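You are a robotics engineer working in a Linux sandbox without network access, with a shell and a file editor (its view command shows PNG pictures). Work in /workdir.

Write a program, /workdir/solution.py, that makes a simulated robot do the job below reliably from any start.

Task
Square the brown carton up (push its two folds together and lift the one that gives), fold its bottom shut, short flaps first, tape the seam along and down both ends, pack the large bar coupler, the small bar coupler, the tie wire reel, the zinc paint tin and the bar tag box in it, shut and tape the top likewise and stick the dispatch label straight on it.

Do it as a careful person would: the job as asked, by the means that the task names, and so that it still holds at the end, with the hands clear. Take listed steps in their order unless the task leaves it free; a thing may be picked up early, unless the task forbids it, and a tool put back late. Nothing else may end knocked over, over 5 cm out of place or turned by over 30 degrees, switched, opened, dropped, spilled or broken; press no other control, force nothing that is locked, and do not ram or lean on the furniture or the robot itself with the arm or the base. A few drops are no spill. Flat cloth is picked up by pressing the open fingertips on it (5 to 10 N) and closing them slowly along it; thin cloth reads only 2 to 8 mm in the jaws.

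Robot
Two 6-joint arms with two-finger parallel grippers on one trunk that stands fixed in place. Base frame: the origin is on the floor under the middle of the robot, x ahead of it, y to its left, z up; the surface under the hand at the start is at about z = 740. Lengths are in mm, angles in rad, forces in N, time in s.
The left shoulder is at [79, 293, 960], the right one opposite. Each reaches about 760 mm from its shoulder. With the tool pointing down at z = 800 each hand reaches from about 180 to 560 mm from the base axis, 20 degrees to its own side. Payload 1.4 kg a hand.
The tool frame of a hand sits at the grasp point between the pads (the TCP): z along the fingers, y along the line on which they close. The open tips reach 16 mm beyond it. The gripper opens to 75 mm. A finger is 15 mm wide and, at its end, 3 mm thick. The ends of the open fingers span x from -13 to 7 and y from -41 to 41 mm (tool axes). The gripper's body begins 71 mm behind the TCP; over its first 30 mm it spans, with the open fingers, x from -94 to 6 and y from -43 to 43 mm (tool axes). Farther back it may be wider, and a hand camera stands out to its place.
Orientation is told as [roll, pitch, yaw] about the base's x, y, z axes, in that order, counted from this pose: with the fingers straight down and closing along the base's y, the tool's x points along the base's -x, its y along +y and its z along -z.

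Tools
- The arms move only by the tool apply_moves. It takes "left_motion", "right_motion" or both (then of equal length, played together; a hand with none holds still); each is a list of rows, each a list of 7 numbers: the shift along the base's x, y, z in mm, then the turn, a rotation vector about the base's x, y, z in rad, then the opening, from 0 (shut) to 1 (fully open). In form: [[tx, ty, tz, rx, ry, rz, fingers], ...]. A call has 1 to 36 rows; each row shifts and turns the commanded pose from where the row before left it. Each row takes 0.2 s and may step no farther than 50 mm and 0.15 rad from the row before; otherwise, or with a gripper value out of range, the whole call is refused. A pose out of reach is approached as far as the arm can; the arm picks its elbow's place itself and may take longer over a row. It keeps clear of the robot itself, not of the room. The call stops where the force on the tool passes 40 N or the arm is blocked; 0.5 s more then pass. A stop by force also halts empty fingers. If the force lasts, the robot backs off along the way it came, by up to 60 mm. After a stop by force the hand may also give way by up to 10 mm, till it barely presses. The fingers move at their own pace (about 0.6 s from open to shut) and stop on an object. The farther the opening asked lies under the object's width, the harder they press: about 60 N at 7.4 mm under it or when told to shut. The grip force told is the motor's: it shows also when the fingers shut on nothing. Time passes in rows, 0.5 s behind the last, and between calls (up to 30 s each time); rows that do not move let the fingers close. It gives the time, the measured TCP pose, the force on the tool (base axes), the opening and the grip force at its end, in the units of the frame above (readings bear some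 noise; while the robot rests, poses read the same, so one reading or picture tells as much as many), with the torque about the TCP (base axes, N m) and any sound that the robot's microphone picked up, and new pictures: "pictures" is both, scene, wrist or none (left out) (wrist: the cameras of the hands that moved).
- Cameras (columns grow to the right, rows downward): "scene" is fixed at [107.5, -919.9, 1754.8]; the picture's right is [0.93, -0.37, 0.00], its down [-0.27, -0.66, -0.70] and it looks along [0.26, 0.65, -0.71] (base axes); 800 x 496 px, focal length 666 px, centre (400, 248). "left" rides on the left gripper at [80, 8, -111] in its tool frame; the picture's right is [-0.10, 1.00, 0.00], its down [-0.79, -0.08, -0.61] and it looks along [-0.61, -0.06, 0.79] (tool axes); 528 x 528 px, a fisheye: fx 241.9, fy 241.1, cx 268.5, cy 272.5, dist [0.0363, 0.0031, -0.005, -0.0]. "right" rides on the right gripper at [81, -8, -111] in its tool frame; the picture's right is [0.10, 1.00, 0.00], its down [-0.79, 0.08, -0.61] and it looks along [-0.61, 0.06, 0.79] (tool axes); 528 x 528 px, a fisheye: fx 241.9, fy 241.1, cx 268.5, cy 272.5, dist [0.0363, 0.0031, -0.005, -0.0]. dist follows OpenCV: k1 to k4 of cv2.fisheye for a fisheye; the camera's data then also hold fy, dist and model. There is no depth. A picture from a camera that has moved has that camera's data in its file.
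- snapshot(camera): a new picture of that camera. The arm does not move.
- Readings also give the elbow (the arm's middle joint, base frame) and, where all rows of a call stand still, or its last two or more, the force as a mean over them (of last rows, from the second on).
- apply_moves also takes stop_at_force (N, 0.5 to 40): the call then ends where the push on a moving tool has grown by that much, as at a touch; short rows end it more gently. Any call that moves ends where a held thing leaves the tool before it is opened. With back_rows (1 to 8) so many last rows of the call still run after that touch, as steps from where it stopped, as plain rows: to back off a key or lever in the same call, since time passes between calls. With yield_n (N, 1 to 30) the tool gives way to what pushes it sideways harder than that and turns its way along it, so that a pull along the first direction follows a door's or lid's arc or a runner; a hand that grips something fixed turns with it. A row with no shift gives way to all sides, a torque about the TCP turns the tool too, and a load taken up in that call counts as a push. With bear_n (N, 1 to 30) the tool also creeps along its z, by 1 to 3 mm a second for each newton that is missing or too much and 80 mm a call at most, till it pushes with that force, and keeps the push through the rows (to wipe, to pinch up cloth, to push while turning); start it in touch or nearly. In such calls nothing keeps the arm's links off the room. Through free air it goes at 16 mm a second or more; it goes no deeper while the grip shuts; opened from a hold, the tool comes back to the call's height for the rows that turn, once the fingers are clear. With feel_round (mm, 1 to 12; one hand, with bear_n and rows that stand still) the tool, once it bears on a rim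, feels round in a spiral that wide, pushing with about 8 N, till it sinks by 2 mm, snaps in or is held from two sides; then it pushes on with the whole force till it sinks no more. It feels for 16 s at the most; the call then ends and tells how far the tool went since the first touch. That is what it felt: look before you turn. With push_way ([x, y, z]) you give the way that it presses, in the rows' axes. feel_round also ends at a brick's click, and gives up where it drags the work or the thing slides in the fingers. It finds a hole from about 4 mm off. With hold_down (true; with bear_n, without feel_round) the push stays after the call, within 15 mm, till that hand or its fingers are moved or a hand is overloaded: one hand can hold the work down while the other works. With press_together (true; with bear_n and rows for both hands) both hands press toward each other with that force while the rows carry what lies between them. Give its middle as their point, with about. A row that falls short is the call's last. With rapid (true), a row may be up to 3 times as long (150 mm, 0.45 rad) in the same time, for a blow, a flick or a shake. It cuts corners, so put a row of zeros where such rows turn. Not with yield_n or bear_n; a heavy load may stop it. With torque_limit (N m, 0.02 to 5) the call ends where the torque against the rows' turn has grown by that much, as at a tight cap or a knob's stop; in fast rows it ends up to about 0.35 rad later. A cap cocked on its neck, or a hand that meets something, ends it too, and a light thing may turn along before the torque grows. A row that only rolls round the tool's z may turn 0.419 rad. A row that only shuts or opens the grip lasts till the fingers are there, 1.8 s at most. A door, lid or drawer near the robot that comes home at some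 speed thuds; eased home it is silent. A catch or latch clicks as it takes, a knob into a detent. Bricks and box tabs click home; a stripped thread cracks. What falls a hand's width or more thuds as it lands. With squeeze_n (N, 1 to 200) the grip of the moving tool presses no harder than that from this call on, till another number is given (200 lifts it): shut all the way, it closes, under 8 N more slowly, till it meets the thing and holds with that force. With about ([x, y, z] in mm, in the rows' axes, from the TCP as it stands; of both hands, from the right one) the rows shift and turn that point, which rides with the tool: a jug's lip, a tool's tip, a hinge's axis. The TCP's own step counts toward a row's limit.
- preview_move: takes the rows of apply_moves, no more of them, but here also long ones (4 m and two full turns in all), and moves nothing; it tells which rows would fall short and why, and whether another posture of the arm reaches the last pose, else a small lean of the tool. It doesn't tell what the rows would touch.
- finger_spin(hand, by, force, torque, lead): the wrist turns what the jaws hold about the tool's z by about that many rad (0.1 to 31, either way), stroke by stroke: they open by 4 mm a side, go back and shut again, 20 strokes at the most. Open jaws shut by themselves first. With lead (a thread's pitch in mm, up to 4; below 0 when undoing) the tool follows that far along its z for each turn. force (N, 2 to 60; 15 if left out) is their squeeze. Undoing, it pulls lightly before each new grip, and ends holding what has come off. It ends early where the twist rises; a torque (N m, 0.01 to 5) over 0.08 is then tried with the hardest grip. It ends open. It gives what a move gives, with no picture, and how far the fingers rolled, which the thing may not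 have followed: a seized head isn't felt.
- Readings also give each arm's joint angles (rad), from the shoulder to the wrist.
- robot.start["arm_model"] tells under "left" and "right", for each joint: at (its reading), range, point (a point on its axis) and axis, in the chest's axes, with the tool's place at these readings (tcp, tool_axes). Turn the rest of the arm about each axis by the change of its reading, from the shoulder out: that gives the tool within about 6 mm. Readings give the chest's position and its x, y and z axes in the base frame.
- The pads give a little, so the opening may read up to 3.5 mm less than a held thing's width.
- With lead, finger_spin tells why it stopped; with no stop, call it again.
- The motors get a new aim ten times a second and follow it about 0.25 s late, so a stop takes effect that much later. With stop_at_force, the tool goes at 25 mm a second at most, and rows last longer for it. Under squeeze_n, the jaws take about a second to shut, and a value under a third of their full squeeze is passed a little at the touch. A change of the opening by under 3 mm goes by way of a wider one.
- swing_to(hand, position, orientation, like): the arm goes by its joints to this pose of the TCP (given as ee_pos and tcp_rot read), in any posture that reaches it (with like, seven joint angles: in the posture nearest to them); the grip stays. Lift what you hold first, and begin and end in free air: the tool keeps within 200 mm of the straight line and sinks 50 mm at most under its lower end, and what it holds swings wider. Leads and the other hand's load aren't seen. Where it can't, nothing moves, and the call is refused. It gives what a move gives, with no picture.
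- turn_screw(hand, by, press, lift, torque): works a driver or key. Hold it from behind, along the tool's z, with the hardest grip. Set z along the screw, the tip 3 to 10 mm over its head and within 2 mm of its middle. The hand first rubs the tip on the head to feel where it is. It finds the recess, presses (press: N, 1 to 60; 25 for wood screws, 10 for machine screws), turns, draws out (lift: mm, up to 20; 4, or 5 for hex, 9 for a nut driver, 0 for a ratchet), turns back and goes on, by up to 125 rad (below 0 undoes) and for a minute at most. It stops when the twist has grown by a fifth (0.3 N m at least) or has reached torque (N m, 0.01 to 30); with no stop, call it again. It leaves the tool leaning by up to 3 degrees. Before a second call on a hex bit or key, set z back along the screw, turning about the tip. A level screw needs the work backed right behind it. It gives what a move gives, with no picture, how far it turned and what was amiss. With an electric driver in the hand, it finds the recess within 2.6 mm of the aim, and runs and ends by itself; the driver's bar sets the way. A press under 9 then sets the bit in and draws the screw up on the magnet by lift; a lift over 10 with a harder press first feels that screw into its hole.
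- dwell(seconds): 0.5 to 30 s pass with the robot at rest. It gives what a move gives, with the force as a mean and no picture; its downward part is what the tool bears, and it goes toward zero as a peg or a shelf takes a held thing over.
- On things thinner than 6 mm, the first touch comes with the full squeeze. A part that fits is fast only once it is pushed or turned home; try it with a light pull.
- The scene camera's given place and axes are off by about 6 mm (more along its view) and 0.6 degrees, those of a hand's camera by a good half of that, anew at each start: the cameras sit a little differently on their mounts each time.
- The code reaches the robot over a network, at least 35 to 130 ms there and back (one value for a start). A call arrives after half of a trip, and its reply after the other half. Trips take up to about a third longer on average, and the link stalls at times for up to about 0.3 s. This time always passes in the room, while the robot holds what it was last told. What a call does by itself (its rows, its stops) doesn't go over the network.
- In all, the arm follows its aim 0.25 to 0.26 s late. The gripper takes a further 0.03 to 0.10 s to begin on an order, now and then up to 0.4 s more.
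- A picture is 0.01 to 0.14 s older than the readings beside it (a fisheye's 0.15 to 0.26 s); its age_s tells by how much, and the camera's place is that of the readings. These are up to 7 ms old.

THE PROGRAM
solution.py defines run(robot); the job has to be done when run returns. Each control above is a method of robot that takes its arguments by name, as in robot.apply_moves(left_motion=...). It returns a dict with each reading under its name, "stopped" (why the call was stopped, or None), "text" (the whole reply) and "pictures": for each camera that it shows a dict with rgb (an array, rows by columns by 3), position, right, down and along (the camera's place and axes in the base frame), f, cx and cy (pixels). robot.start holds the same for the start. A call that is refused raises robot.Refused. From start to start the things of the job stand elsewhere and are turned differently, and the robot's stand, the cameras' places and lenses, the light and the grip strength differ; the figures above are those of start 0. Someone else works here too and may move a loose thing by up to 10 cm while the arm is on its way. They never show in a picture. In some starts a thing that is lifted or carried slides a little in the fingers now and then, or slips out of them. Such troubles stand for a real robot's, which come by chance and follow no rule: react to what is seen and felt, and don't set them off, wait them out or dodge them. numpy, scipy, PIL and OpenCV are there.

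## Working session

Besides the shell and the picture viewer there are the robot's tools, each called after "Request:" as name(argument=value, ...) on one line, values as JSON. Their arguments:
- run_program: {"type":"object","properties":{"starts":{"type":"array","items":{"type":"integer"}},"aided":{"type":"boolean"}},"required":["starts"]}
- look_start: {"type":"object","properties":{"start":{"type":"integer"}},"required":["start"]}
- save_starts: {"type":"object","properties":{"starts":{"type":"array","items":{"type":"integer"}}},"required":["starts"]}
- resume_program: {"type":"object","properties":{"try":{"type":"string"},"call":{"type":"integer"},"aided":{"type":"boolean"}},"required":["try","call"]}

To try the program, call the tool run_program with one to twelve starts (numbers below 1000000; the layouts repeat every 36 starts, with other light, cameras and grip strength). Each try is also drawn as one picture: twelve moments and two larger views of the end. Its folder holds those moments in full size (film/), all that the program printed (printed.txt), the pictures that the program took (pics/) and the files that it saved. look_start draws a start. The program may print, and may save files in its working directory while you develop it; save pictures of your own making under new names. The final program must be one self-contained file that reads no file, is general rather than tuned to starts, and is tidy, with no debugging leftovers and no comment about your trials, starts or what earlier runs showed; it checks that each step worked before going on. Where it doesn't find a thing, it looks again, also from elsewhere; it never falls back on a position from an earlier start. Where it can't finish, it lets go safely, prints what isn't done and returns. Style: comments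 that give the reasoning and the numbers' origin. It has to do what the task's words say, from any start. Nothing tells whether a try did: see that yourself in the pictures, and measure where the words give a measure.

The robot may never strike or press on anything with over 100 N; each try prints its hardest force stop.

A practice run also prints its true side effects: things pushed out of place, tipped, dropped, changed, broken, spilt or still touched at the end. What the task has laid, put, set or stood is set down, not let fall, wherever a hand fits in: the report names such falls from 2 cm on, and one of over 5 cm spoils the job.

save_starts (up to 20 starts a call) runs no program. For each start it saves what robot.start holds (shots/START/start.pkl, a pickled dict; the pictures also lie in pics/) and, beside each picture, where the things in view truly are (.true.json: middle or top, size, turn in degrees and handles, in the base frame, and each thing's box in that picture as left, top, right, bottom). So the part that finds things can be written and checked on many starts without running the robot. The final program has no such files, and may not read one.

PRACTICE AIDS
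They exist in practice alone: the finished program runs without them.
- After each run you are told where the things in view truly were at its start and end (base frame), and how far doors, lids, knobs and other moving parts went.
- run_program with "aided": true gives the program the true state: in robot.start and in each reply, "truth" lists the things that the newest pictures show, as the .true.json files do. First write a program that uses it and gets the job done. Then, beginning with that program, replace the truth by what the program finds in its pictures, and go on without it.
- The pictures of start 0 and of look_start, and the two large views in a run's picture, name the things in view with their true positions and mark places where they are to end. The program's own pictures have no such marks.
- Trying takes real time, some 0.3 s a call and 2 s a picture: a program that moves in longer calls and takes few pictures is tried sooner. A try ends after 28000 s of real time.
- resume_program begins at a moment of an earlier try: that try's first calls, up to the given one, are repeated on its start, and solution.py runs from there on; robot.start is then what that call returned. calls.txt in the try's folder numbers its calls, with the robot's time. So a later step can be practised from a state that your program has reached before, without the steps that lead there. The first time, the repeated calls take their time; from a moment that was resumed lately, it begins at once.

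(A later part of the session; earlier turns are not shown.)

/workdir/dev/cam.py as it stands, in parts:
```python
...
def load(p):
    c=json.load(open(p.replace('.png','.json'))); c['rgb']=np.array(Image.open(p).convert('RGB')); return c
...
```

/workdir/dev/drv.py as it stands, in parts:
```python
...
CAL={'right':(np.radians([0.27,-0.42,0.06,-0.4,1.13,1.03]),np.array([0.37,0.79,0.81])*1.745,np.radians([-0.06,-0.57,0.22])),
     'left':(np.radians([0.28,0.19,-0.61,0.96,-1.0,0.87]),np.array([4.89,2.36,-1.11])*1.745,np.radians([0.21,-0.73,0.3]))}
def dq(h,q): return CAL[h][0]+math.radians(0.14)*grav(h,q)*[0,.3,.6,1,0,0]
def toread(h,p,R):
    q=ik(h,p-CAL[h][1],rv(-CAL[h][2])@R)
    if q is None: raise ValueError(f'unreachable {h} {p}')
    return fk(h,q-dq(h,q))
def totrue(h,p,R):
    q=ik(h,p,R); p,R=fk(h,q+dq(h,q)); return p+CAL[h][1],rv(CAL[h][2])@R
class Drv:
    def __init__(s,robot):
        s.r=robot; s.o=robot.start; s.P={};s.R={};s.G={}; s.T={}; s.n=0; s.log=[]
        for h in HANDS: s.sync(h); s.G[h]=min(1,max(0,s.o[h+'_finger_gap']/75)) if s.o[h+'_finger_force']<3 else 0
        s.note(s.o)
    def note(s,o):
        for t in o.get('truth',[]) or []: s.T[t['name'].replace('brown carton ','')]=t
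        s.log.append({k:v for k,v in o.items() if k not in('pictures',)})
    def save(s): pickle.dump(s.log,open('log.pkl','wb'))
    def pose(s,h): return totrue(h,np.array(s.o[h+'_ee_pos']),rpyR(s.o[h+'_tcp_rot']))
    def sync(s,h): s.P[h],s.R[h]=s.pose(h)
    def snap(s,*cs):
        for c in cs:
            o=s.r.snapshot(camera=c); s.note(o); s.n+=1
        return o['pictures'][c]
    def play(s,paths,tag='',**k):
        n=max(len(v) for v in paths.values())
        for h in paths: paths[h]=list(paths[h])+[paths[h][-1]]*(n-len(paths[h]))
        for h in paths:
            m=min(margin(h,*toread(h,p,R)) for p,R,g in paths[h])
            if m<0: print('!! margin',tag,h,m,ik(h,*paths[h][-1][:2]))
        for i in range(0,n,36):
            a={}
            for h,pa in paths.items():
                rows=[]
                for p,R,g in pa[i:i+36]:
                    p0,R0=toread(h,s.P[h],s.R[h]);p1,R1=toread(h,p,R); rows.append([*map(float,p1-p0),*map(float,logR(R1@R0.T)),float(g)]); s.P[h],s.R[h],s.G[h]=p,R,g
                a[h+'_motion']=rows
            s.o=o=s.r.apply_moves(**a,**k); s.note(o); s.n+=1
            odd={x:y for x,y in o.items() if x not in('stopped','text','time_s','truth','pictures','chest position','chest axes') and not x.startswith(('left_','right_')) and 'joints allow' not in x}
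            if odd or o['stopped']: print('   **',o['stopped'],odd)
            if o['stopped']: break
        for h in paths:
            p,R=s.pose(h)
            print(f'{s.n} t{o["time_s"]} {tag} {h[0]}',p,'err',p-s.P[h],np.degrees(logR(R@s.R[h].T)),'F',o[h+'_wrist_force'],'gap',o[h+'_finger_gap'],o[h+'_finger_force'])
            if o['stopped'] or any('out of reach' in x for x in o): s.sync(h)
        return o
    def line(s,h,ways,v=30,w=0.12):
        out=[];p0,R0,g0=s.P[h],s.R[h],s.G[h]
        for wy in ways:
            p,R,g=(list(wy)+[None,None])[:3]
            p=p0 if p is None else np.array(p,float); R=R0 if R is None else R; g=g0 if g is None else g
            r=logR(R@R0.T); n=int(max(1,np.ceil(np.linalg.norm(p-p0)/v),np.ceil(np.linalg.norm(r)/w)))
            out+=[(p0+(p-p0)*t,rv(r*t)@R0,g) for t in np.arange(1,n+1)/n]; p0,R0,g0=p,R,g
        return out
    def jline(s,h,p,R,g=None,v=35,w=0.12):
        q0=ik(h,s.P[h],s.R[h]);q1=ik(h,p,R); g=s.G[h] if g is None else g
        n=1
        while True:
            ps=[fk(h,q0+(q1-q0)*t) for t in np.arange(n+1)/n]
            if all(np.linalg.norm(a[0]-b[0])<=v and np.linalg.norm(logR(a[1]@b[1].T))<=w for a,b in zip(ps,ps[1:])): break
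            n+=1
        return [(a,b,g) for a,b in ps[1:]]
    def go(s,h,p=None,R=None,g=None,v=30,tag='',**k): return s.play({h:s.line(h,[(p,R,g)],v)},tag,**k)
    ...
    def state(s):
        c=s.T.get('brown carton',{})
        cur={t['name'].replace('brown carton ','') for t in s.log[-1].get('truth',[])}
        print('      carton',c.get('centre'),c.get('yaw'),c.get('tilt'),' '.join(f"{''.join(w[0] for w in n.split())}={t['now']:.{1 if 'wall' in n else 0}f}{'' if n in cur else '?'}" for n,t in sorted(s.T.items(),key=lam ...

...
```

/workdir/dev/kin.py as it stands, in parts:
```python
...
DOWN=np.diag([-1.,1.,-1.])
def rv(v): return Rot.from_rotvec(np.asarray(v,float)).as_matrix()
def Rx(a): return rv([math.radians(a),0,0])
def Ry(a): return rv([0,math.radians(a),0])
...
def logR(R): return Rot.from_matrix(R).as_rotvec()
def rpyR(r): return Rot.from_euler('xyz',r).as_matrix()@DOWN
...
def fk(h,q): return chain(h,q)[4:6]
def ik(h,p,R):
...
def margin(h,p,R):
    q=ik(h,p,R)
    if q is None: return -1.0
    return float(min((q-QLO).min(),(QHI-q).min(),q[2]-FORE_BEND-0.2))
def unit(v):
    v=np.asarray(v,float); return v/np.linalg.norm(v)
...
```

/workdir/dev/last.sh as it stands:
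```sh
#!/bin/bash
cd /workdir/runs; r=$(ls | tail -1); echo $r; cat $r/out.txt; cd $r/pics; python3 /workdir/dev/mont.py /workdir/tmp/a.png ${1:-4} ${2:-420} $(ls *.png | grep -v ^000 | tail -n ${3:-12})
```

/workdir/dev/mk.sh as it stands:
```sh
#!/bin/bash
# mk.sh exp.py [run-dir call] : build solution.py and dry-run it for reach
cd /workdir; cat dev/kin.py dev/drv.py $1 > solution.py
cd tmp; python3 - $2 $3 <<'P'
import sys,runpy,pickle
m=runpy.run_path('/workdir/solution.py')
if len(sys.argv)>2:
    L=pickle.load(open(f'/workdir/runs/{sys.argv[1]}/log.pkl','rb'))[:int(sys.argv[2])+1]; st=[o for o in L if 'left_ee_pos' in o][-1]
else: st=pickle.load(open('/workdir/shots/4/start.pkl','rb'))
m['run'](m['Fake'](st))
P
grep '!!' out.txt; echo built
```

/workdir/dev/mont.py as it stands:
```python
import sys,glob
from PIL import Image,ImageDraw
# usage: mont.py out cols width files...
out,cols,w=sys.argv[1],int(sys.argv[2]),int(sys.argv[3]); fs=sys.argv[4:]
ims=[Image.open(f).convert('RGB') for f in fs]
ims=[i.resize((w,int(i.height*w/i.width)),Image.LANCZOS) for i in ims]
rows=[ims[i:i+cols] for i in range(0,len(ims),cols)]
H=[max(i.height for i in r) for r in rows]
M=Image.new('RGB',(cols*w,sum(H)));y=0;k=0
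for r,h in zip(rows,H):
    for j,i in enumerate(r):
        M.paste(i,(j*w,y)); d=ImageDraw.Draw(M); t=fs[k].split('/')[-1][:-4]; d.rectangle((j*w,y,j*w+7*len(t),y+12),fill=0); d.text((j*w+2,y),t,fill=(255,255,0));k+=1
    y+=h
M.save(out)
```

```bash
cd /workdir; ls runs/00[345]*/pics; python3 dev/mont.py tmp/a.png 3 528 $(ls runs/005_start4/pics/*.png | grep -v 000_ | tail -n 9)
```

```text
runs/003_start4/pics:
000_left.json
000_left.png
000_right.json
000_right.png
000_scene.json
000_scene.png
001_right.json
001_right.png
001_scene.json
001_scene.png
002_right.json
002_right.png
003_right.json
003_right.png
004_right.json
004_right.png
005_right.json
005_right.png
005_scene.json
005_scene.png
006_right.json
006_right.png
010_right.json
010_right.png
010_scene.json
010_scene.png
012_right.json
012_right.png
012_scene.json
012_scene.png
013_right.json
013_right.png
013_scene.json
013_scene.png
014_left.json
014_left.png
014_scene.json
014_scene.png
016_left.json
016_left.png
019_left.json
019_left.png
021_left.json
021_left.png
024_left.json
024_left.png
026_left.json
026_left.png

runs/004_start4/pics:
000_left.json
000_left.png
000_right.json
000_right.png
000_scene.json
000_scene.png
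002_right.json
002_right.png
006_left.json
006_left.png
009_left.json
009_left.png
011_left.json
011_left.png
012_right.json
012_right.png
015_right.json
015_right.png
017_right.json
017_right.png
019_right.json
019_right.png
022_right.json
022_right.png
024_right.json
024_right.png
027_right.json
027_right.png

runs/005_start4/pics:
000_left.json
000_left.png
000_right.json
000_right.png
000_scene.json
000_scene.png
006_left.json
006_left.png
007_right.json
007_right.png
008_scene.json
008_scene.png
011_left.json
011_left.png
012_right.json
012_right.png
016_left.json
016_left.png
017_scene.json
017_scene.png
020_left.json
020_left.png
021_scene.json
021_scene.png
027_left.json
027_left.png
028_scene.json
028_scene.png
030_left.json
030_left.png
031_scene.json
031_scene.png
034_scene.json
034_scene.png
```

View /workdir/tmp/a.png

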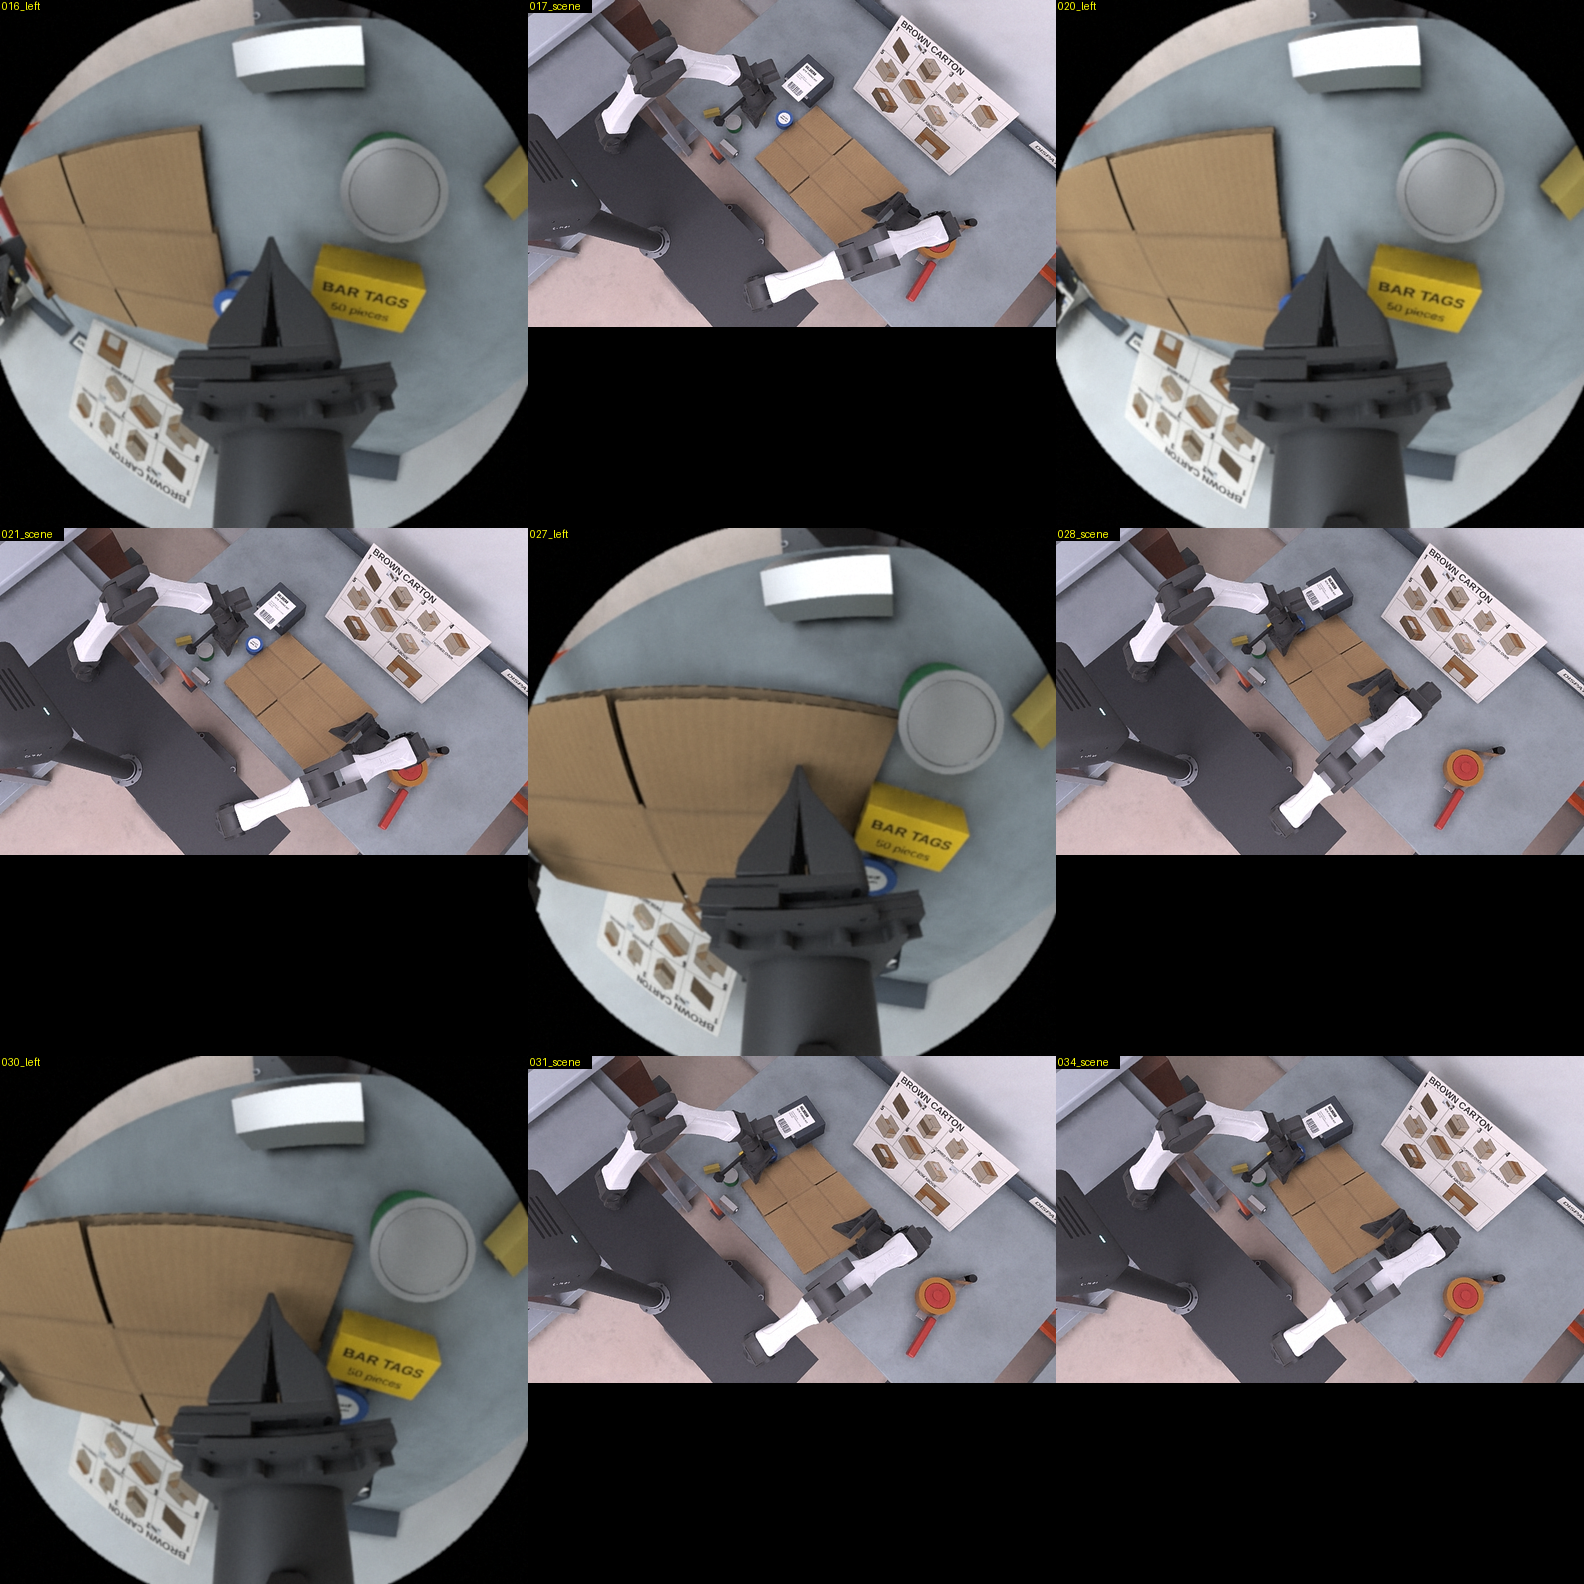

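```bash
cd /workdir; cat > tmp/k.py <<'E'
import sys,re,pickle
exec(open('dev/kin.py').read()); exec(open('dev/drv.py').read())
def jac(h,q):
    p,R=fk(h,q); J=np.zeros((6,6))
    for i in range(6):
        p1,R1=fk(h,q+1e-5*np.eye(6)[i]); J[:3,i]=(p1-p)/1e-5/1000; J[3:,i]=logR(R1@R.T)/1e-5
    return J
X=[];Y=[]
for r in('007','008','009'):
    L=pickle.load(open(f'runs/{r}_start4/log.pkl','rb'))
    for ln in open(f'runs/{r}_start4/out.txt'):
        m=re.match(r'(\d+) t\S+ \S* ([lr]) \[(.*?)\] err \[(.*?)\] \[(.*?)\]',ln)
        if not m: continue
        o=L[int(m[1])]; h={'l':'left','r':'right'}[m[2]]
        if o['stopped']: continue
        p,R=totrue(h,np.array(o[h+'_ee_pos']),rpyR(o[h+'_tcp_rot']))
        e=np.array(m[4].split(),float); er=np.radians(np.array(m[5].split(),float))
        qc=ik(h,*toread(h,p-e,rv(-er)@R)); q=ik(h,np.array(o[h+'_ee_pos']),rpyR(o[h+'_tcp_rot']))
        t=jac(h,q).T@np.r_[o[h+'_wrist_force'],o[h+'_ft_torque']]
        X.append(q-qc);Y.append(t)
X=np.array(X);Y=np.array(Y)
np.set_printoptions(precision=3)
for i in range(6):
    k=(X[:,i]@Y[:,i])/(X[:,i]@X[:,i]); print(i,k,np.std(Y[:,i]-k*X[:,i]),np.std(Y[:,i]))
print(np.c_[np.degrees(X),Y][:14])
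print(L[3]['text'])
E
python3 tmp/k.py
```

```text
0 80.72060838811028 0.4416416150566225 2.910897712574752
1 75.91363574405234 0.6428896876145199 1.7288359998823828
2 73.86849696238782 0.5474569206051848 1.4903897568995264
3 9.773689783104048 0.2319220788732727 0.5762510606989832
4 9.631923694056972 0.1486272761925033 0.5236371206915302
5 8.782341499962273 0.06750444550662138 0.21916056517429897
[[-0.238  0.015 -0.761  0.815 -0.015 -0.438  0.079 -0.166  0.261  0.214 -0.14  -0.042]
 [-0.122  0.259 -0.769  0.994  0.305 -0.407 -0.032 -0.23  -0.352 -0.188 -0.095  0.003]
 [-0.115 -0.381 -0.738  1.002  0.139 -0.245  0.041  0.078  0.095  0.08  -0.025  0.027]
 [-0.248 -0.371 -0.23   0.681  0.381 -0.13   0.207 -0.033  0.249  0.225 -0.083  0.004]
 [-0.354 -0.108 -0.662  1.024  0.025 -0.356  0.242 -0.47   0.03   0.117 -0.227  0.069]
 [-0.191 -0.078 -0.538  0.419  0.337 -0.058 -0.264 -0.447 -0.351 -0.032 -0.058  0.06 ]
 [-0.316 -0.246 -0.473  0.955  0.044 -0.319 -0.069 -0.321 -0.484 -0.243  0.045  0.06 ]
 [-0.075 -0.351 -0.55   0.616  0.277 -0.049 -0.228 -0.612  0.007  0.159  0.009 -0.01 ]
 [-0.277 -0.212 -0.527  1.084 -0.143 -0.274 -0.233 -0.213  0.389  0.282 -0.109 -0.015]
 [-0.089 -0.992 -0.647  1.296  0.222 -0.084 -0.085 -1.13  -0.01   0.354 -0.063 -0.076]
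 [-0.361 -0.976 -0.44   1.61  -0.708 -0.265 -0.233 -0.725  0.179  0.239 -0.203 -0.005]
 [-0.01  -1.825 -0.644  1.823  0.313  0.053 -0.781 -2.671 -0.998  0.143 -0.186 -0.096]
 [-0.879 -0.952 -0.634 -0.479  0.319  0.21  -1.764 -2.231 -1.447 -0.138  0.12   0.002]
 [-0.723 -0.749 -0.869 -0.116 -0.187 -0.212 -1.995 -2.411 -1.756 -0.3    0.165 -0.012]]
time_s: 5.9
left_ee_pos: [423.1, -5.9, 754.4]
left_tcp_rot: [-0.796, -0.147, 0.124]
left_wrist_force: [-3.0, 2.1, 3.6]
left_ft_torque: [0.04, -0.03, 0.04]
left_finger_gap: 0.0
left_finger_force: 41.7
left_joint angles: [0.457, 0.852, 0.0, 1.857, -0.171, 1.0, 0.703]
left_elbow: [256.1, 202.8, 1134.0]
right_ee_pos: [425.6, -462.6, 756.7]
right_tcp_rot: [0.646, -0.292, -0.207]
right_wrist_force: [-2.5, 1.7, 1.7]
right_ft_torque: [-0.04, -0.01, -0.01]
right_finger_gap: 0.0
right_finger_force: 37.4
right_joint angles: [-0.644, 0.944, 0.0, 1.478, 0.78, 0.873, -0.557]
right_elbow: [246.9, -440.0, 1115.0]
left joints allow a turn about the tool's z of: [2.793, -1.222]
right joints allow a turn about the tool's z of: [2.618, -1.396]
chest position: [-0.1, -0.1, 960.1]
chest axes: [[1.0, 0.0, 0.0001], [0.0, 1.0, -0.0001], [-0.0001, 0.0001, 1.0]]
```

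```bash
cd /workdir; python3 - <<'E'
s=open('dev/drv.py').read()
s=s.replace("class Drv:\n","""KJ=np.array([80,80,80,10,10,10.])
def jac(h,q):
    p,R=fk(h,q); J=np.zeros((6,6))
    for i in range(6):
        p1,R1=fk(h,q+1e-5*np.eye(6)[i]); J[:3,i]=(p1-p)/1e-5/1000; J[3:,i]=logR(R1@R.T)/1e-5
    return J
Z6=np.zeros(6)
def W(F,r=(0,0,0)):
    F=np.array(F,float); return np.r_[F,np.cross(np.array(r)/1000,F)]
def tocmd(h,p,R,w):
    q=ik(h,p-CAL[h][1],rv(-CAL[h][2])@R)
    if q is None: raise ValueError(f'unreachable {h} {p}')
    return fk(h,q-dq(h,q)+jac(h,q).T@w/KJ)
class Drv:
""")
s=s.replace("s.G={}; s.T={}","s.G={}; s.W={}; s.T={}")
s=s.replace("def sync(s,h): s.P[h],s.R[h]=s.pose(h)","def sync(s,h): s.P[h],s.R[h]=s.pose(h); s.W[h]=Z6")
s=s.replace("m=min(margin(h,*toread(h,p,R)) for p,R,g in paths[h])","m=min(margin(h,*tocmd(h,p,R,w)) for p,R,g,w in paths[h])")
s=s.replace("for p,R,g in pa[i:i+36]:","for p,R,g,w in pa[i:i+36]:")
s=s.replace("p0,R0=toread(h,s.P[h],s.R[h]);p1,R1=toread(h,p,R);","p0,R0=tocmd(h,s.P[h],s.R[h],s.W[h]);p1,R1=tocmd(h,p,R,w); s.W[h]=w;")
s=s.replace("out=[];p0,R0,g0=s.P[h],s.R[h],s.G[h]","out=[];p0,R0,g0,f0=s.P[h],s.R[h],s.G[h],s.W[h]")
s=s.replace("p,R,g=(list(wy)+[None,None])[:3]","p,R,g,f=(list(wy)+[None,None,None])[:4]; f=f0 if f is None else f")
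s=s.replace("np.ceil(np.linalg.norm(r)/w)))","np.ceil((np.linalg.norm(r)+np.linalg.norm(f-f0)*0.03)/w)))")
s=s.replace("rv(r*t)@R0,g) for t in np.arange(1,n+1)/n]; p0,R0,g0=p,R,g","rv(r*t)@R0,g,f0+(f-f0)*t) for t in np.arange(1,n+1)/n]; p0,R0,g0,f0=p,R,g,f")
s=s.replace("return [(a,b,g) for a,b in ps[1:]]","return [(a,b,g,s.W[h]) for a,b in ps[1:]]")
open('dev/drv.py','w').write(s)
E
cat > dev/p5.py <<'E'
TIP=np.array([-1,0,16.])
def exp(d):
    RL=Rx(-28)@Ry(-18)@DOWN; RR=Rx(10)@Ry(-18)@DOWN
    CR=np.array([-3,5,7.])
    def at(p,R,t=TIP): return np.array(p,float)-R@t
    def tips(): print('      tips',d.pose('left')[0]+d.pose('left')[1]@TIP,d.pose('right')[0]+d.pose('right')[1]@TIP)
    d.play({'left':d.jline('left',at([430,-12,830],RL),RL,0),'right':d.jline('right',at([455,-480,830],RR),RR,0)})
    d.play({'left':d.line('left',[(at([430,-12,750],RL),),(at([430,-12,736],RL),)]),'right':d.line('right',[(at([455,-480,750],RR),),(at([455,-480,740],RR),)])})
    d.go('left',at([430,-55,736],RL),v=6);tips();d.state()
    d.go('left',at([455,-42,742],RL),v=6)
    d.go('left',at([455,-50,736],RL),v=6);tips();d.state()
    y=d.T['brown carton']['centre'][1]
    A=np.array([455,y+120,737]);K=np.array([455,y-120,743.5])
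    for th,F in ((2,0),(2,8),(2,14),(6,14),(10,14),(15,12),(20,10),(30,8),(45,6),(60,5),(75,4),(85,4),(95,4),(100,4),(90,0),(80,0)):
        B=K+170*np.array([0,-math.cos(math.radians(th)),math.sin(math.radians(th))]); n=unit(B-A-[0,0,6]); ph=math.degrees(math.asin(n[2]))
        R=Rx(-ph*0.7)@RR
        o=d.play({'left':d.line('left',[(at(A+[0,3,0],RL),RL,0,W(F*n+[0,0,-1-F*n[2]],RL@TIP))],5),'right':d.line('right',[(at(B,R,CR),R,0,W(-F*n,R@CR))],8)},tag=f'a{th}');tips();d.state()
        if th in(10,45,100): d.snap('left','right','scene')
        if o['stopped']: break
    d.snap('left','right','scene')
E
bash dev/mk.sh dev/p5.py
```

```text
builtTraceback (most recent call last):
  File "<stdin>", line 6, in <module>
  File "/workdir/solution.py", line 163, in run
    try: exp(d)
         ~~~^^^
  File "/workdir/solution.py", line 177, in exp
    y=d.T['brown carton']['centre'][1]
      ~~~^^^^^^^^^^^^^^^^
KeyError: 'brown carton'
```

```bash
cd /workdir; python3 - <<'E'
s=open('dev/mk.sh').read()
s=s.replace("else: st=pickle.load(open('/workdir/shots/4/start.pkl','rb'))","else: st=pickle.load(open('/workdir/runs/009_start4/log.pkl','rb'))[0]")
open('dev/mk.sh','w').write(s)
E
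bash dev/mk.sh dev/p5.py
```

```text
built
```

Request:
run_program(starts=[4], aided=true)

```text
start 4: the program ran to its end; ended at 33 s after 33 calls; force stops 0; side effects: wk carton back is still touched; wk carton left is still touched; picture: runs/010_start4/film.png
truly, at the start (base frame, mm): brown carton middle [460.0, -145.0, 742.0], turned -90.0 degrees; large bar coupler middle [297.0, 89.0, 756.0], turned -177.0 degrees; brown carton inside top [415.0, -145.0, 828.0], turned -90.0 degrees; small bar coupler middle [340.0, 220.0, 753.0], turned -120.0 degrees; tie wire reel middle [488.0, 22.0, 755.0], turned 95.0 degrees; zinc paint tin middle [362.0, 138.0, 760.0], turned 86.0 degrees; bar tag box middle [444.0, 137.0, 755.0], turned 88.0 degrees; dispatch label middle [605.0, 70.0, 815.0], turned -90.0 degrees; brown carton left bottom flap middle [370.0, -110.0, 749.0], turned to 0.0 degrees (shut 90.0, open 0.0); brown carton front bottom flap middle [366.0, -145.0, 742.0], turned to 0.0 degrees (shut 90.0, open 0.0); brown carton left wall middle [460.0, -110.0, 749.0], turned to 2.0 degrees (shut 90.0, open 0.0); label feeder middle [631.0, 70.0, 777.0], turned -90.0 degrees; brown carton back bottom flap middle [366.0, -315.0, 752.0], turned to 0.0 degrees (shut 90.0, open 0.0); brown carton left top flap middle [550.0, -110.0, 749.0], turned to 0.0 degrees (shut 90.0, open 0.0); brown carton back wall middle [460.0, -315.0, 752.0], turned to 178.0 degrees (shut 90.0, open 0.0); brown carton front top flap middle [554.0, -145.0, 742.0], turned to 0.0 degrees (shut 90.0, open 0.0)
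truly, at the end (base frame, mm): brown carton middle [460.0, -138.0, 798.0], turned -87.0 degrees; large bar coupler middle [297.0, 89.0, 756.0], turned -177.0 degrees; brown carton inside top [414.0, -99.0, 875.0], turned -87.0 degrees; small bar coupler middle [340.0, 220.0, 753.0], turned -120.0 degrees; tie wire reel middle [488.0, 22.0, 755.0], turned 95.0 degrees; zinc paint tin middle [362.0, 138.0, 760.0], turned 86.0 degrees; bar tag box middle [444.0, 137.0, 755.0], turned 88.0 degrees; dispatch label middle [605.0, 70.0, 815.0], turned -90.0 degrees; brown carton left wall middle [458.0, -104.0, 788.0], turned to 2.2 degrees (shut 90.0, open 0.0); brown carton right bottom flap middle [379.0, -321.0, 899.0], turned to -0.0 degrees (shut 90.0, open 0.0); brown carton left bottom flap middle [368.0, -108.0, 789.0], turned to 0.0 degrees (shut 90.0, open 0.0); brown carton back wall middle [467.0, -283.0, 888.0], turned to 177.8 degrees (shut 90.0, open 0.0); brown carton left top flap middle [548.0, -100.0, 788.0], turned to 0.0 degrees (shut 90.0, open 0.0); brown carton back bottom flap middle [373.0, -287.0, 888.0], turned to 0.0 degrees (shut 90.0, open 0.0); brown carton front bottom flap middle [366.0, -143.0, 799.0], turned to 0.0 degrees (shut 90.0, open 0.0); brown carton front top flap middle [553.0, -134.0, 798.0], turned to 0.1 degrees (shut 90.0, open 0.0)
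truly, parts that move: brown carton left bottom flap turns from 90 (shut) to 0 (open) degrees: 0 at the start, 0 to 0 on the way, 0 at the end; brown carton front bottom flap turns from 90 (shut) to 0 (open) degrees: 0 at the start, 0 to 0 on the way, 0 at the end; brown carton left wall turns from 90 (shut) to 0 (open) degrees: 2 at the start, 2 to 2.2 on the way, 2.2 at the end; brown carton back bottom flap turns from 90 (shut) to 0 (open) degrees: 0 at the start, 0 to 0 on the way, 0 at the end; brown carton left top flap turns from 90 (shut) to 0 (open) degrees: 0 at the start, 0 to 0 on the way, 0 at the end; brown carton back wall turns from 90 (shut) to 0 (open) degrees: 178 at the start, 177.8 to 178 on the way, 177.8 at the end; brown carton front top flap turns from 90 (shut) to 0 (open) degrees: 0 at the start, 0 to 0.1 on the way, 0.1 at the end; brown carton right wall turns from 90 (shut) to 0 (open) degrees: 2 at the start, 2 to 2.2 on the way, 2.2 at the end
```

```bash
cd /workdir; bash dev/last.sh 3 450 12
```

```text
010_start4
1 t4.1  l [426.   -3.4 846.4] err [1.9 1.6 3.3] [-0.  -0.2 -0. ] F [-0.8, 0.7, 0.7] gap 0.0 42.0
1 t4.1  r [ 448.2 -485.1  846.2] err [-0.9 -2.5  1.5] [-0.2  0.2 -0.3] F [-1.4, 1.7, 0.4] gap 0.0 36.4
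2 t5.5  l [427.   -5.2 753.4] err [ 2.9 -0.2  4.2] [-0.1 -0.3 -0. ] F [-0.9, 0.4, -0.1] gap 0.0 42.4
2 t5.5  r [ 449.2 -485.5  757.8] err [ 0.1 -2.9  3.1] [-0.4 -0.  -0.2] F [-1.5, 1.0, 1.1] gap 0.0 36.7
3 t7.8  l [427.6 -41.1 752.6] err [3.5 6.9 3.4] [0.5 0.  0.2] F [-2.0, 2.1, 1.7] gap 0.0 42.7
      tips [433.5 -48.  739.3] [ 454.9 -483.2  743.2]
      carton [457.0, -165.0, 742.0] -87.0 0 bbf=0 fbf=0 lbf=0 ftf=0 ltf=0 bw=178.0 lw=2.0
4 t9.4  l [449.9 -34.6 757.6] err [0.8 0.4 2.4] [-0.1 -0.4  0.3] F [-1.2, 0.6, 0.0] gap 0.0 42.2
5 t10.4  l [451.2 -41.  752.4] err [2.1 2.  3.3] [-0.1 -0.2 -0.1] F [-0.9, 0.8, 0.0] gap 0.0 42.2
      tips [457.1 -48.  739.3] [ 454.8 -483.1  743.1]
      carton [457.0, -166.0, 742.0] -87.0 0 bbf=0 fbf=0 lbf=0 ftf=0 ltf=0 bw=178.0 lw=2.0
6 t11.6 a2 l [452.7 -38.2 752.2] err [ 3.6 -2.2  2.1] [-0.4 -0.7  0.2] F [0.4, -2.2, 1.7] gap 0.0 42.6
6 t11.6 a2 r [ 452.4 -474.7  757.4] err [  2.4 -12.9   3.2] [-2.2 -0.5 -0.7] F [0.9, -3.8, 3.3] gap 0.0 37.5
      tips [458.8 -45.2 739.2] [ 458.5 -472.9  742.7]
      carton [457.0, -166.0, 742.0] -87.0 0 bbf=0 fbf=0 lbf=0 ftf=0 ltf=0 bw=178.0 lw=2.0
7 t12.9 a2 l [448.5 -48.7 756. ] err [ -0.6 -12.7   5.8] [-3.  -0.8 -1.2] F [0.3, 5.7, 0.6] gap 0.0 42.0
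7 t12.9 a2 r [ 451.8 -463.4  757.3] err [ 1.9 -1.7  3. ] [-0.1 -0.5 -0. ] F [0.7, -8.1, 1.3] gap 0.0 36.8
      tips [454.4 -56.5 743.3] [ 457.9 -461.   742.7]
      carton [457.0, -173.0, 742.0] -87.0 0 bbf=0 fbf=0 lbf=0 ftf=0 ltf=0 bw=178.0 lw=2.0
8 t14.0 a2 l [448.7 -50.2 757.9] err [ -0.4 -14.2   7.7] [-3.1 -0.9 -1.5] F [-0.8, 12.6, 0.7] gap 0.0 42.1
8 t14.0 a2 r [ 451.8 -461.1  756.6] err [1.9 0.6 2.3] [ 0.5 -0.4  0.1] F [-1.2, -12.5, 1.7] gap 0.0 36.9
      tips [454.6 -58.1 745.2] [ 457.8 -458.6  741.9]
      carton [457.0, -172.0, 742.0] -87.0 0 bbf=0 fbf=0 lbf=0 ftf=0 ltf=0 bw=178.0 lw=2.0
9 t15.1 a6 l [447.6 -48.6 756.4] err [ -1.5 -12.6   6.3] [-2.6 -0.6 -1.3] F [-0.7, 14.1, 2.7] gap 0.0 42.5
9 t15.1 a6 r [ 448.3 -459.   762.4] err [-1.6  1.9 -3.9] [1.  0.  0.7] F [1.5, -14.1, -1.1] gap 0.0 37.0
      tips [453.5 -56.3 743.7] [ 454.2 -456.5  747.6]
      carton [455.0, -170.0, 743.0] -87.0 1 bbf=0 fbf=0 lbf=0 ftf=0 ltf=0 bw=178.0 lw=2.0
10 t16.1 a10 l [447.6 -48.5 756.4] err [ -1.5 -12.5   6.3] [-2.6 -0.6 -1.3] F [-0.3, 13.5, 1.9] gap 0.0 42.0
10 t16.1 a10 r [ 449.1 -458.3  773.9] err [-0.8  0.8 -4.2] [0.4 0.1 0.9] F [1.1, -14.1, -0.2] gap 0.0 36.7
      tips [453.5 -56.2 743.7] [ 455.  -456.3  759.1]
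      carton [456.0, -170.0, 746.0] -87.0 2 bbf=0 fbf=0 lbf=0 ftf=0 ltf=0 bw=178.0 lw=2.0
14 t17.4 a15 l [448.3 -46.5 755.9] err [ -0.8 -10.5   5.7] [-2.2 -0.4 -1. ] F [-0.8, 10.0, 1.3] gap 0.0 41.5
14 t17.4 a15 r [ 450.3 -455.8  787.7] err [ 0.3 -0.1 -5. ] [ 0.2 -0.1  0.7] F [0.6, -11.2, -0.3] gap 0.0 36.8
      tips [454.2 -54.2 743. ] [ 456.2 -454.2  772.9]
      carton [457.0, -169.0, 750.0] -87.0 4 bbf=0 fbf=0? lbf=0 rbf=-0 ftf=0? ltf=0 bw=178.0 lw=2.0 rw=2.0
15 t18.5 a20 l [448.5 -45.1 755.4] err [-0.6 -9.1  5.2] [-1.9 -0.4 -1. ] F [-0.2, 10.1, 2.9] gap 0.0 41.8
15 t18.5 a20 r [ 450.8 -453.9  804.1] err [ 0.8 -2.7 -2.9] [-0.2 -0.4  0.5] F [1.3, -10.7, 0.6] gap 0.0 37.1
      tips [454.4 -52.6 742.5] [ 456.8 -452.8  789.3]
      carton [457.0, -168.0, 755.0] -87.0 6 bbf=0 fbf=0? lbf=0 rbf=-0 ftf=0? ltf=0 bw=178.0 lw=2.0 rw=2.0
16 t19.9 a30 l [448.7 -43.4 755. ] err [-0.4 -7.4  4.8] [-1.6 -0.2 -0.8] F [-1.7, 7.3, 1.9] gap 0.0 42.6
16 t19.9 a30 r [ 452.1 -447.7  830.9] err [ 2.1 -9.3 -3.2] [-1.4 -0.5  0.2] F [2.4, -9.4, -0.1] gap 0.0 37.1
      tips [454.6 -50.8 742. ] [ 458.1 -447.7  816.1]
      carton [457.0, -166.0, 763.0] -87.0 10 bbf=0 fbf=0? lbf=0 rbf=-0 ftf=0? ltf=0 bw=178.0 lw=2.1 rw=2.0
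17 t21.8 a45 l [449.  -38.7 753.2] err [-0.1 -2.7  3. ] [-0.6  0.2 -0.4] F [-0.3, 5.1, 1.7] gap 0.0 41.6
17 t21.8 a45 r [ 455.5 -431.7  871.4] err [  5.5 -20.8   1.7] [-4.  -1.5 -1. ] F [0.0, -8.5, 2.1] gap 0.0 37.3
      tips [454.8 -45.9 740.1] [ 461.7 -433.6  856.8]
      carton [460.0, -158.0, 775.0] -87.0 16 bbf=0 fbf=0 lbf=0 rbf=-0 ftf=0? ltf=0 bw=177.9 lw=2.1 rw=2.1
21 t24.0 a60 l [449.4 -37.  753. ] err [ 0.2 -1.   2.8] [-0.2  0.4 -0.2] F [-1.7, 5.1, 2.6] gap 0.0 41.8
21 t24.0 a60 r [ 462.2 -414.   910.3] err [ 12.2 -38.7  13.2] [-8.2 -3.7 -2.3] F [1.6, -12.6, 4.3] gap 0.0 36.7
      tips [455.1 -44.1 739.8] [ 468.9 -418.2  896.3]
      carton [462.0, -153.0, 786.0] -86.0 22 bbf=0 fbf=0 lbf=0 rbf=-0 ftf=0 ltf=0 bw=177.9 lw=2.1 rw=2.1?
22 t25.8 a75 l [449.5 -36.  752.9] err [ 0.4 -0.   2.8] [-0.2  0.6 -0.2] F [-1.8, 5.7, 4.6] gap 0.0 41.7
22 t25.8 a75 r [ 465.7 -394.9  943.3] err [ 15.8 -61.1  29. ] [-12.3  -5.6  -4.3] F [0.5, -15.5, 6.7] gap 0.0 36.5
      tips [455.2 -43.1 739.7] [ 472.6 -401.2  930.3]
      carton [463.0, -147.0, 797.0] -85.0 27 bbf=0 fbf=0 lbf=0 rbf=-0 ftf=0 ltf=0 bw=177.9 lw=2.1 rw=2.1?
23 t27.3 a85 l [449.6 -35.6 752.8] err [0.5 0.4 2.7] [ 0.   0.6 -0.1] F [-1.6, 6.1, 5.0] gap 0.0 41.6
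23 t27.3 a85 r [ 468.3 -380.   964.5] err [ 18.3 -75.7  44.9] [-16.   -7.1  -5.6] F [0.3, -18.3, 10.2] gap 0.0 36.4
      tips [455.3 -42.6 739.6] [ 475.3 -387.9  952.5]
      carton [463.0, -143.0, 803.0] -84.0 31 bbf=0 fbf=0 lbf=0 rbf=-0 ftf=0 ltf=0 bw=177.9 lw=2.1 rw=2.1?
24 t28.7 a95 l [450.  -33.8 752.8] err [0.9 2.2 2.7] [0.1 0.7 0.1] F [-0.7, 5.3, 4.0] gap 0.0 41.6
24 t28.7 a95 r [ 467.6 -363.3  983. ] err [ 17.6 -88.9  63.3] [-19.6  -8.2  -6.5] F [-0.4, -20.5, 13.9] gap 0.0 36.8
      tips [455.7 -40.7 739.6] [ 474.6 -372.5  971.9]
      carton [463.0, -138.0, 809.0] -84.0 34 bbf=0 fbf=0 lbf=0 rbf=-0 ftf=0 ltf=0 bw=177.8 lw=2.2 rw=2.1?
25 t29.7 a100 l [450.1 -32.1 752.7] err [1.  3.9 2.5] [0.5 0.8 0.4] F [-2.0, 6.2, 4.7] gap 0.0 41.8
25 t29.7 a100 r [ 467.3 -357.3  987.6] err [ 17.3 -97.7  69.7] [-21.4  -8.7  -7.1] F [0.6, -23.2, 15.1] gap 0.0 37.1
      tips [455.9 -38.9 739.4] [ 474.2 -367.1  977. ]
      carton [463.0, -135.0, 810.0] -84.0 35 bbf=0 fbf=0 lbf=0 rbf=-0 ftf=0 ltf=0 bw=177.8 lw=2.2 rw=2.1?
29 t31.5 a90 l [450.4 -27.  752. ] err [1.3 9.  1.8] [0.9 0.7 0.9] F [-0.9, 4.3, 6.0] gap 0.0 41.8
29 t31.5 a90 r [ 454.1 -371.   967.8] err [  4.1 -81.6  47.5] [-19.6  -4.   -6.1] F [0.3, -15.0, 10.2] gap 0.0 36.6
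      tips [456.3 -33.7 738.7] [ 460.2 -379.9  956. ]
      carton [460.0, -135.0, 804.0] -87.0 31 bbf=0 fbf=0? lbf=0 rbf=-0 btf=0? ftf=0? ltf=0 rtf=-0 bw=177.8 lw=2.2 rw=2.2
30 t33.0 a80 l [450.4 -26.9 752. ] err [1.3 9.1 1.8] [0.9 0.7 0.9] F [-1.1, 3.7, 4.1] gap 0.0 42.4
30 t33.0 a80 r [ 453.5 -383.2  950.6] err [  3.5 -64.1  33. ] [-14.5  -2.7  -4.8] F [0.2, -12.0, 6.4] gap 0.0 37.2
      tips [456.3 -33.6 738.7] [ 459.6 -390.4  937.6]
      carton [460.0, -138.0, 798.0] -87.0 28 bbf=0 fbf=0? lbf=0 rbf=-0 btf=0? ftf=0? ltf=0 rtf=-0 bw=177.8 lw=2.2 rw=2.2
```

View /workdir/tmp/a.png

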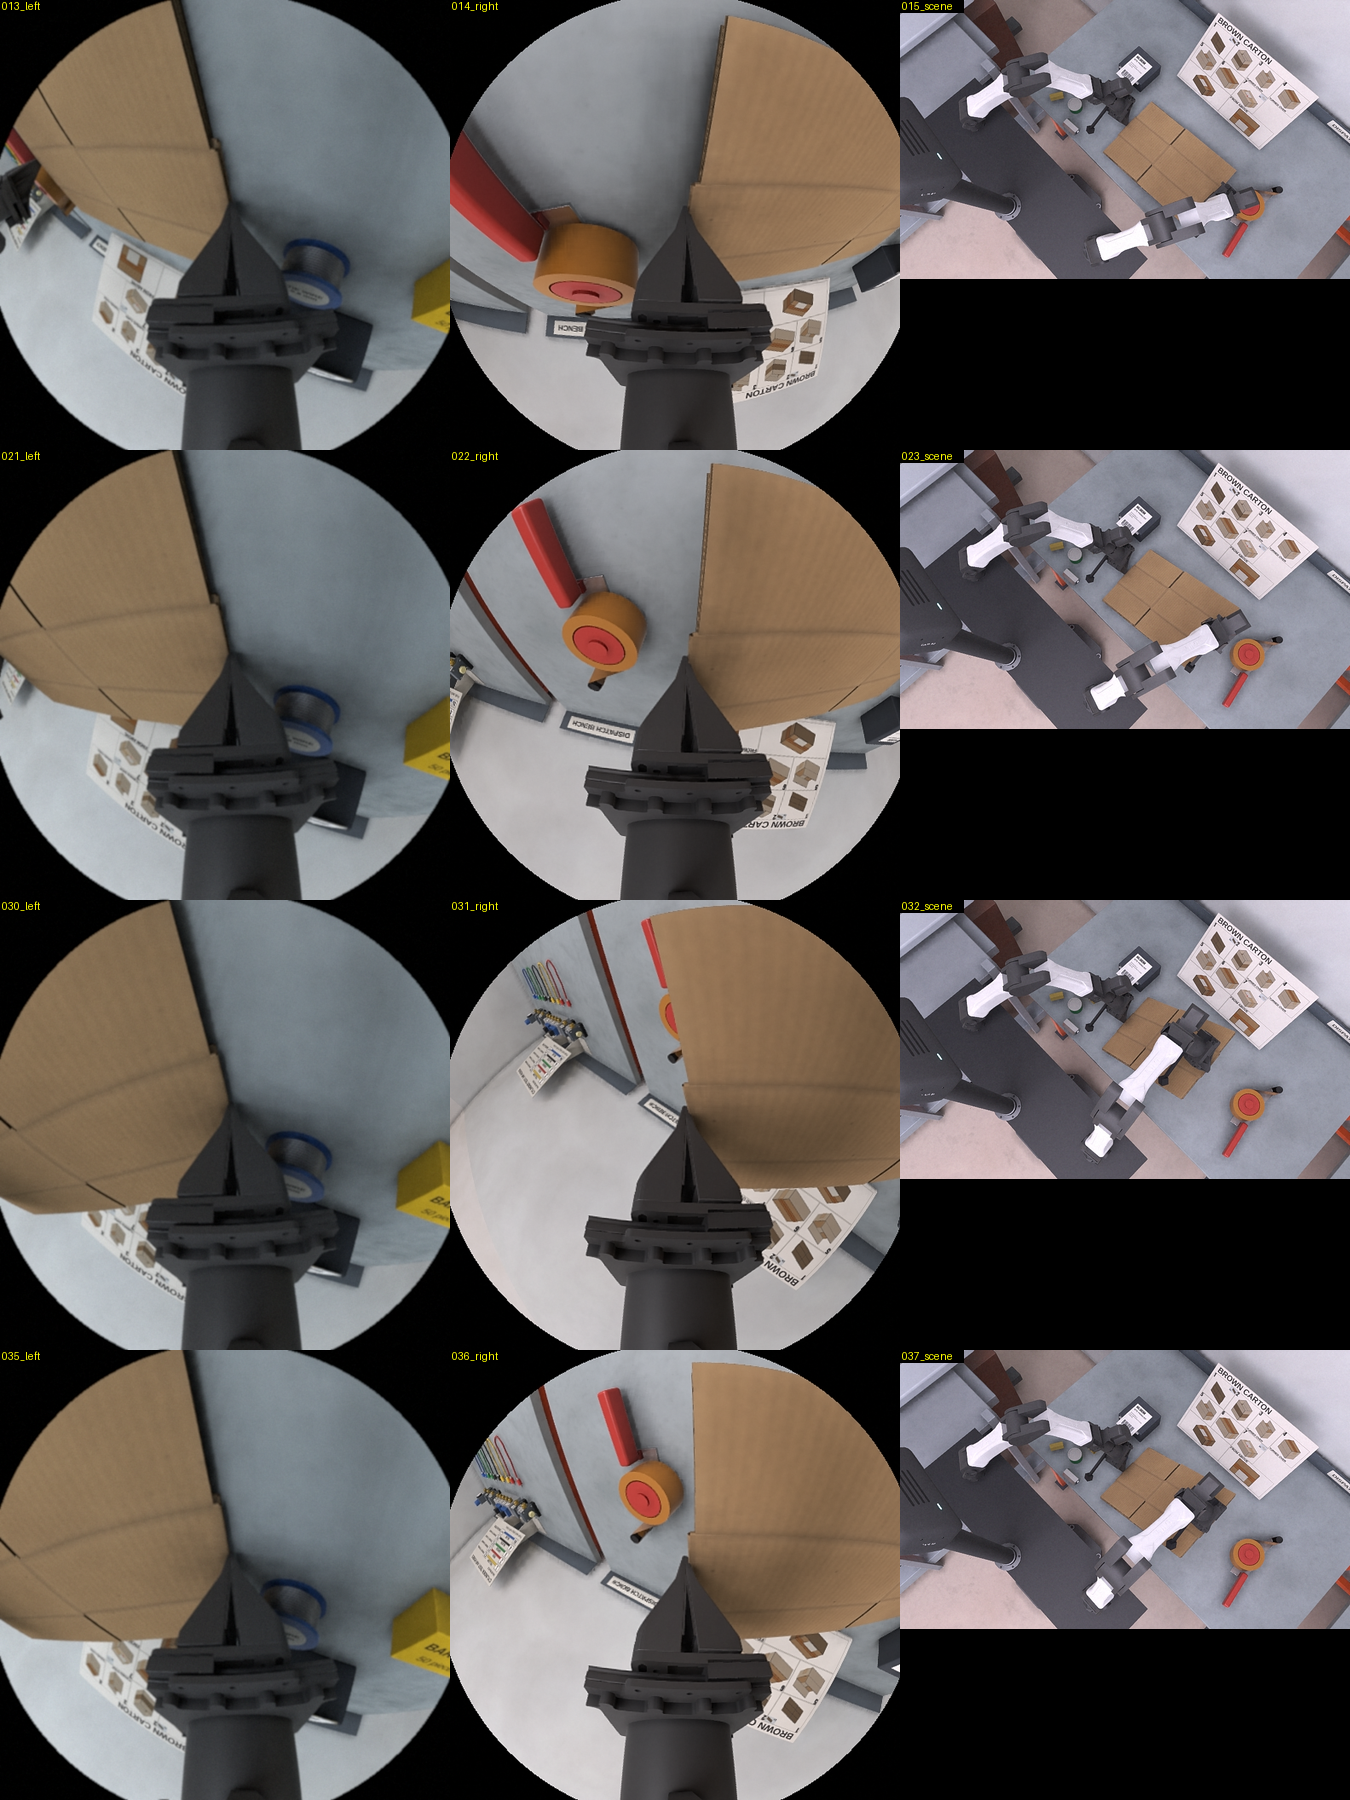

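```bash
cd /workdir; cat > dev/crop.py <<'E'
import sys
from PIL import Image,ImageDraw
# crop.py cols scale x0 y0 x1 y1 files
cols=int(sys.argv[1]);sc=float(sys.argv[2]);b=list(map(int,sys.argv[3:7]));fs=sys.argv[7:]
w,h=int((b[2]-b[0])*sc),int((b[3]-b[1])*sc)
M=Image.new('RGB',(w*cols,h*((len(fs)+cols-1)//cols)))
for i,f in enumerate(fs):
    im=Image.open(f).convert('RGB').crop(b).resize((w,h),Image.BICUBIC); ImageDraw.Draw(im).text((3,3),f[-28:],fill='yellow'); M.paste(im,(i%cols*w,i//cols*h))
M.save('/workdir/tmp/a.png')
E
ls runs/00[789]*/pics/*.png | tr '\n' ' '; python3 dev/crop.py 3 4 200 150 320 270 runs/010_start4/pics/{013_left,014_right,022_right,030_left,031_right,036_right}.png
```

```text
runs/007_start4/pics/000_left.png runs/007_start4/pics/000_right.png runs/007_start4/pics/000_scene.png runs/007_start4/pics/008_left.png runs/007_start4/pics/009_right.png runs/007_start4/pics/013_left.png runs/007_start4/pics/014_right.png runs/007_start4/pics/017_left.png runs/007_start4/pics/018_scene.png runs/007_start4/pics/021_left.png runs/007_start4/pics/022_scene.png runs/007_start4/pics/028_left.png runs/007_start4/pics/029_scene.png runs/007_start4/pics/031_left.png runs/007_start4/pics/032_scene.png runs/007_start4/pics/035_scene.png runs/008_start4/pics/000_left.png runs/008_start4/pics/000_right.png runs/008_start4/pics/000_scene.png runs/008_start4/pics/010_right.png runs/008_start4/pics/011_scene.png runs/008_start4/pics/020_right.png runs/008_start4/pics/021_scene.png runs/008_start4/pics/024_scene.png runs/008_start4/pics/027_scene.png runs/009_start4/pics/000_left.png runs/009_start4/pics/000_right.png runs/009_start4/pics/000_scene.png runs/009_start4/pics/014_left.png runs/009_start4/pics/015_right.png runs/009_start4/pics/016_scene.png 
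```

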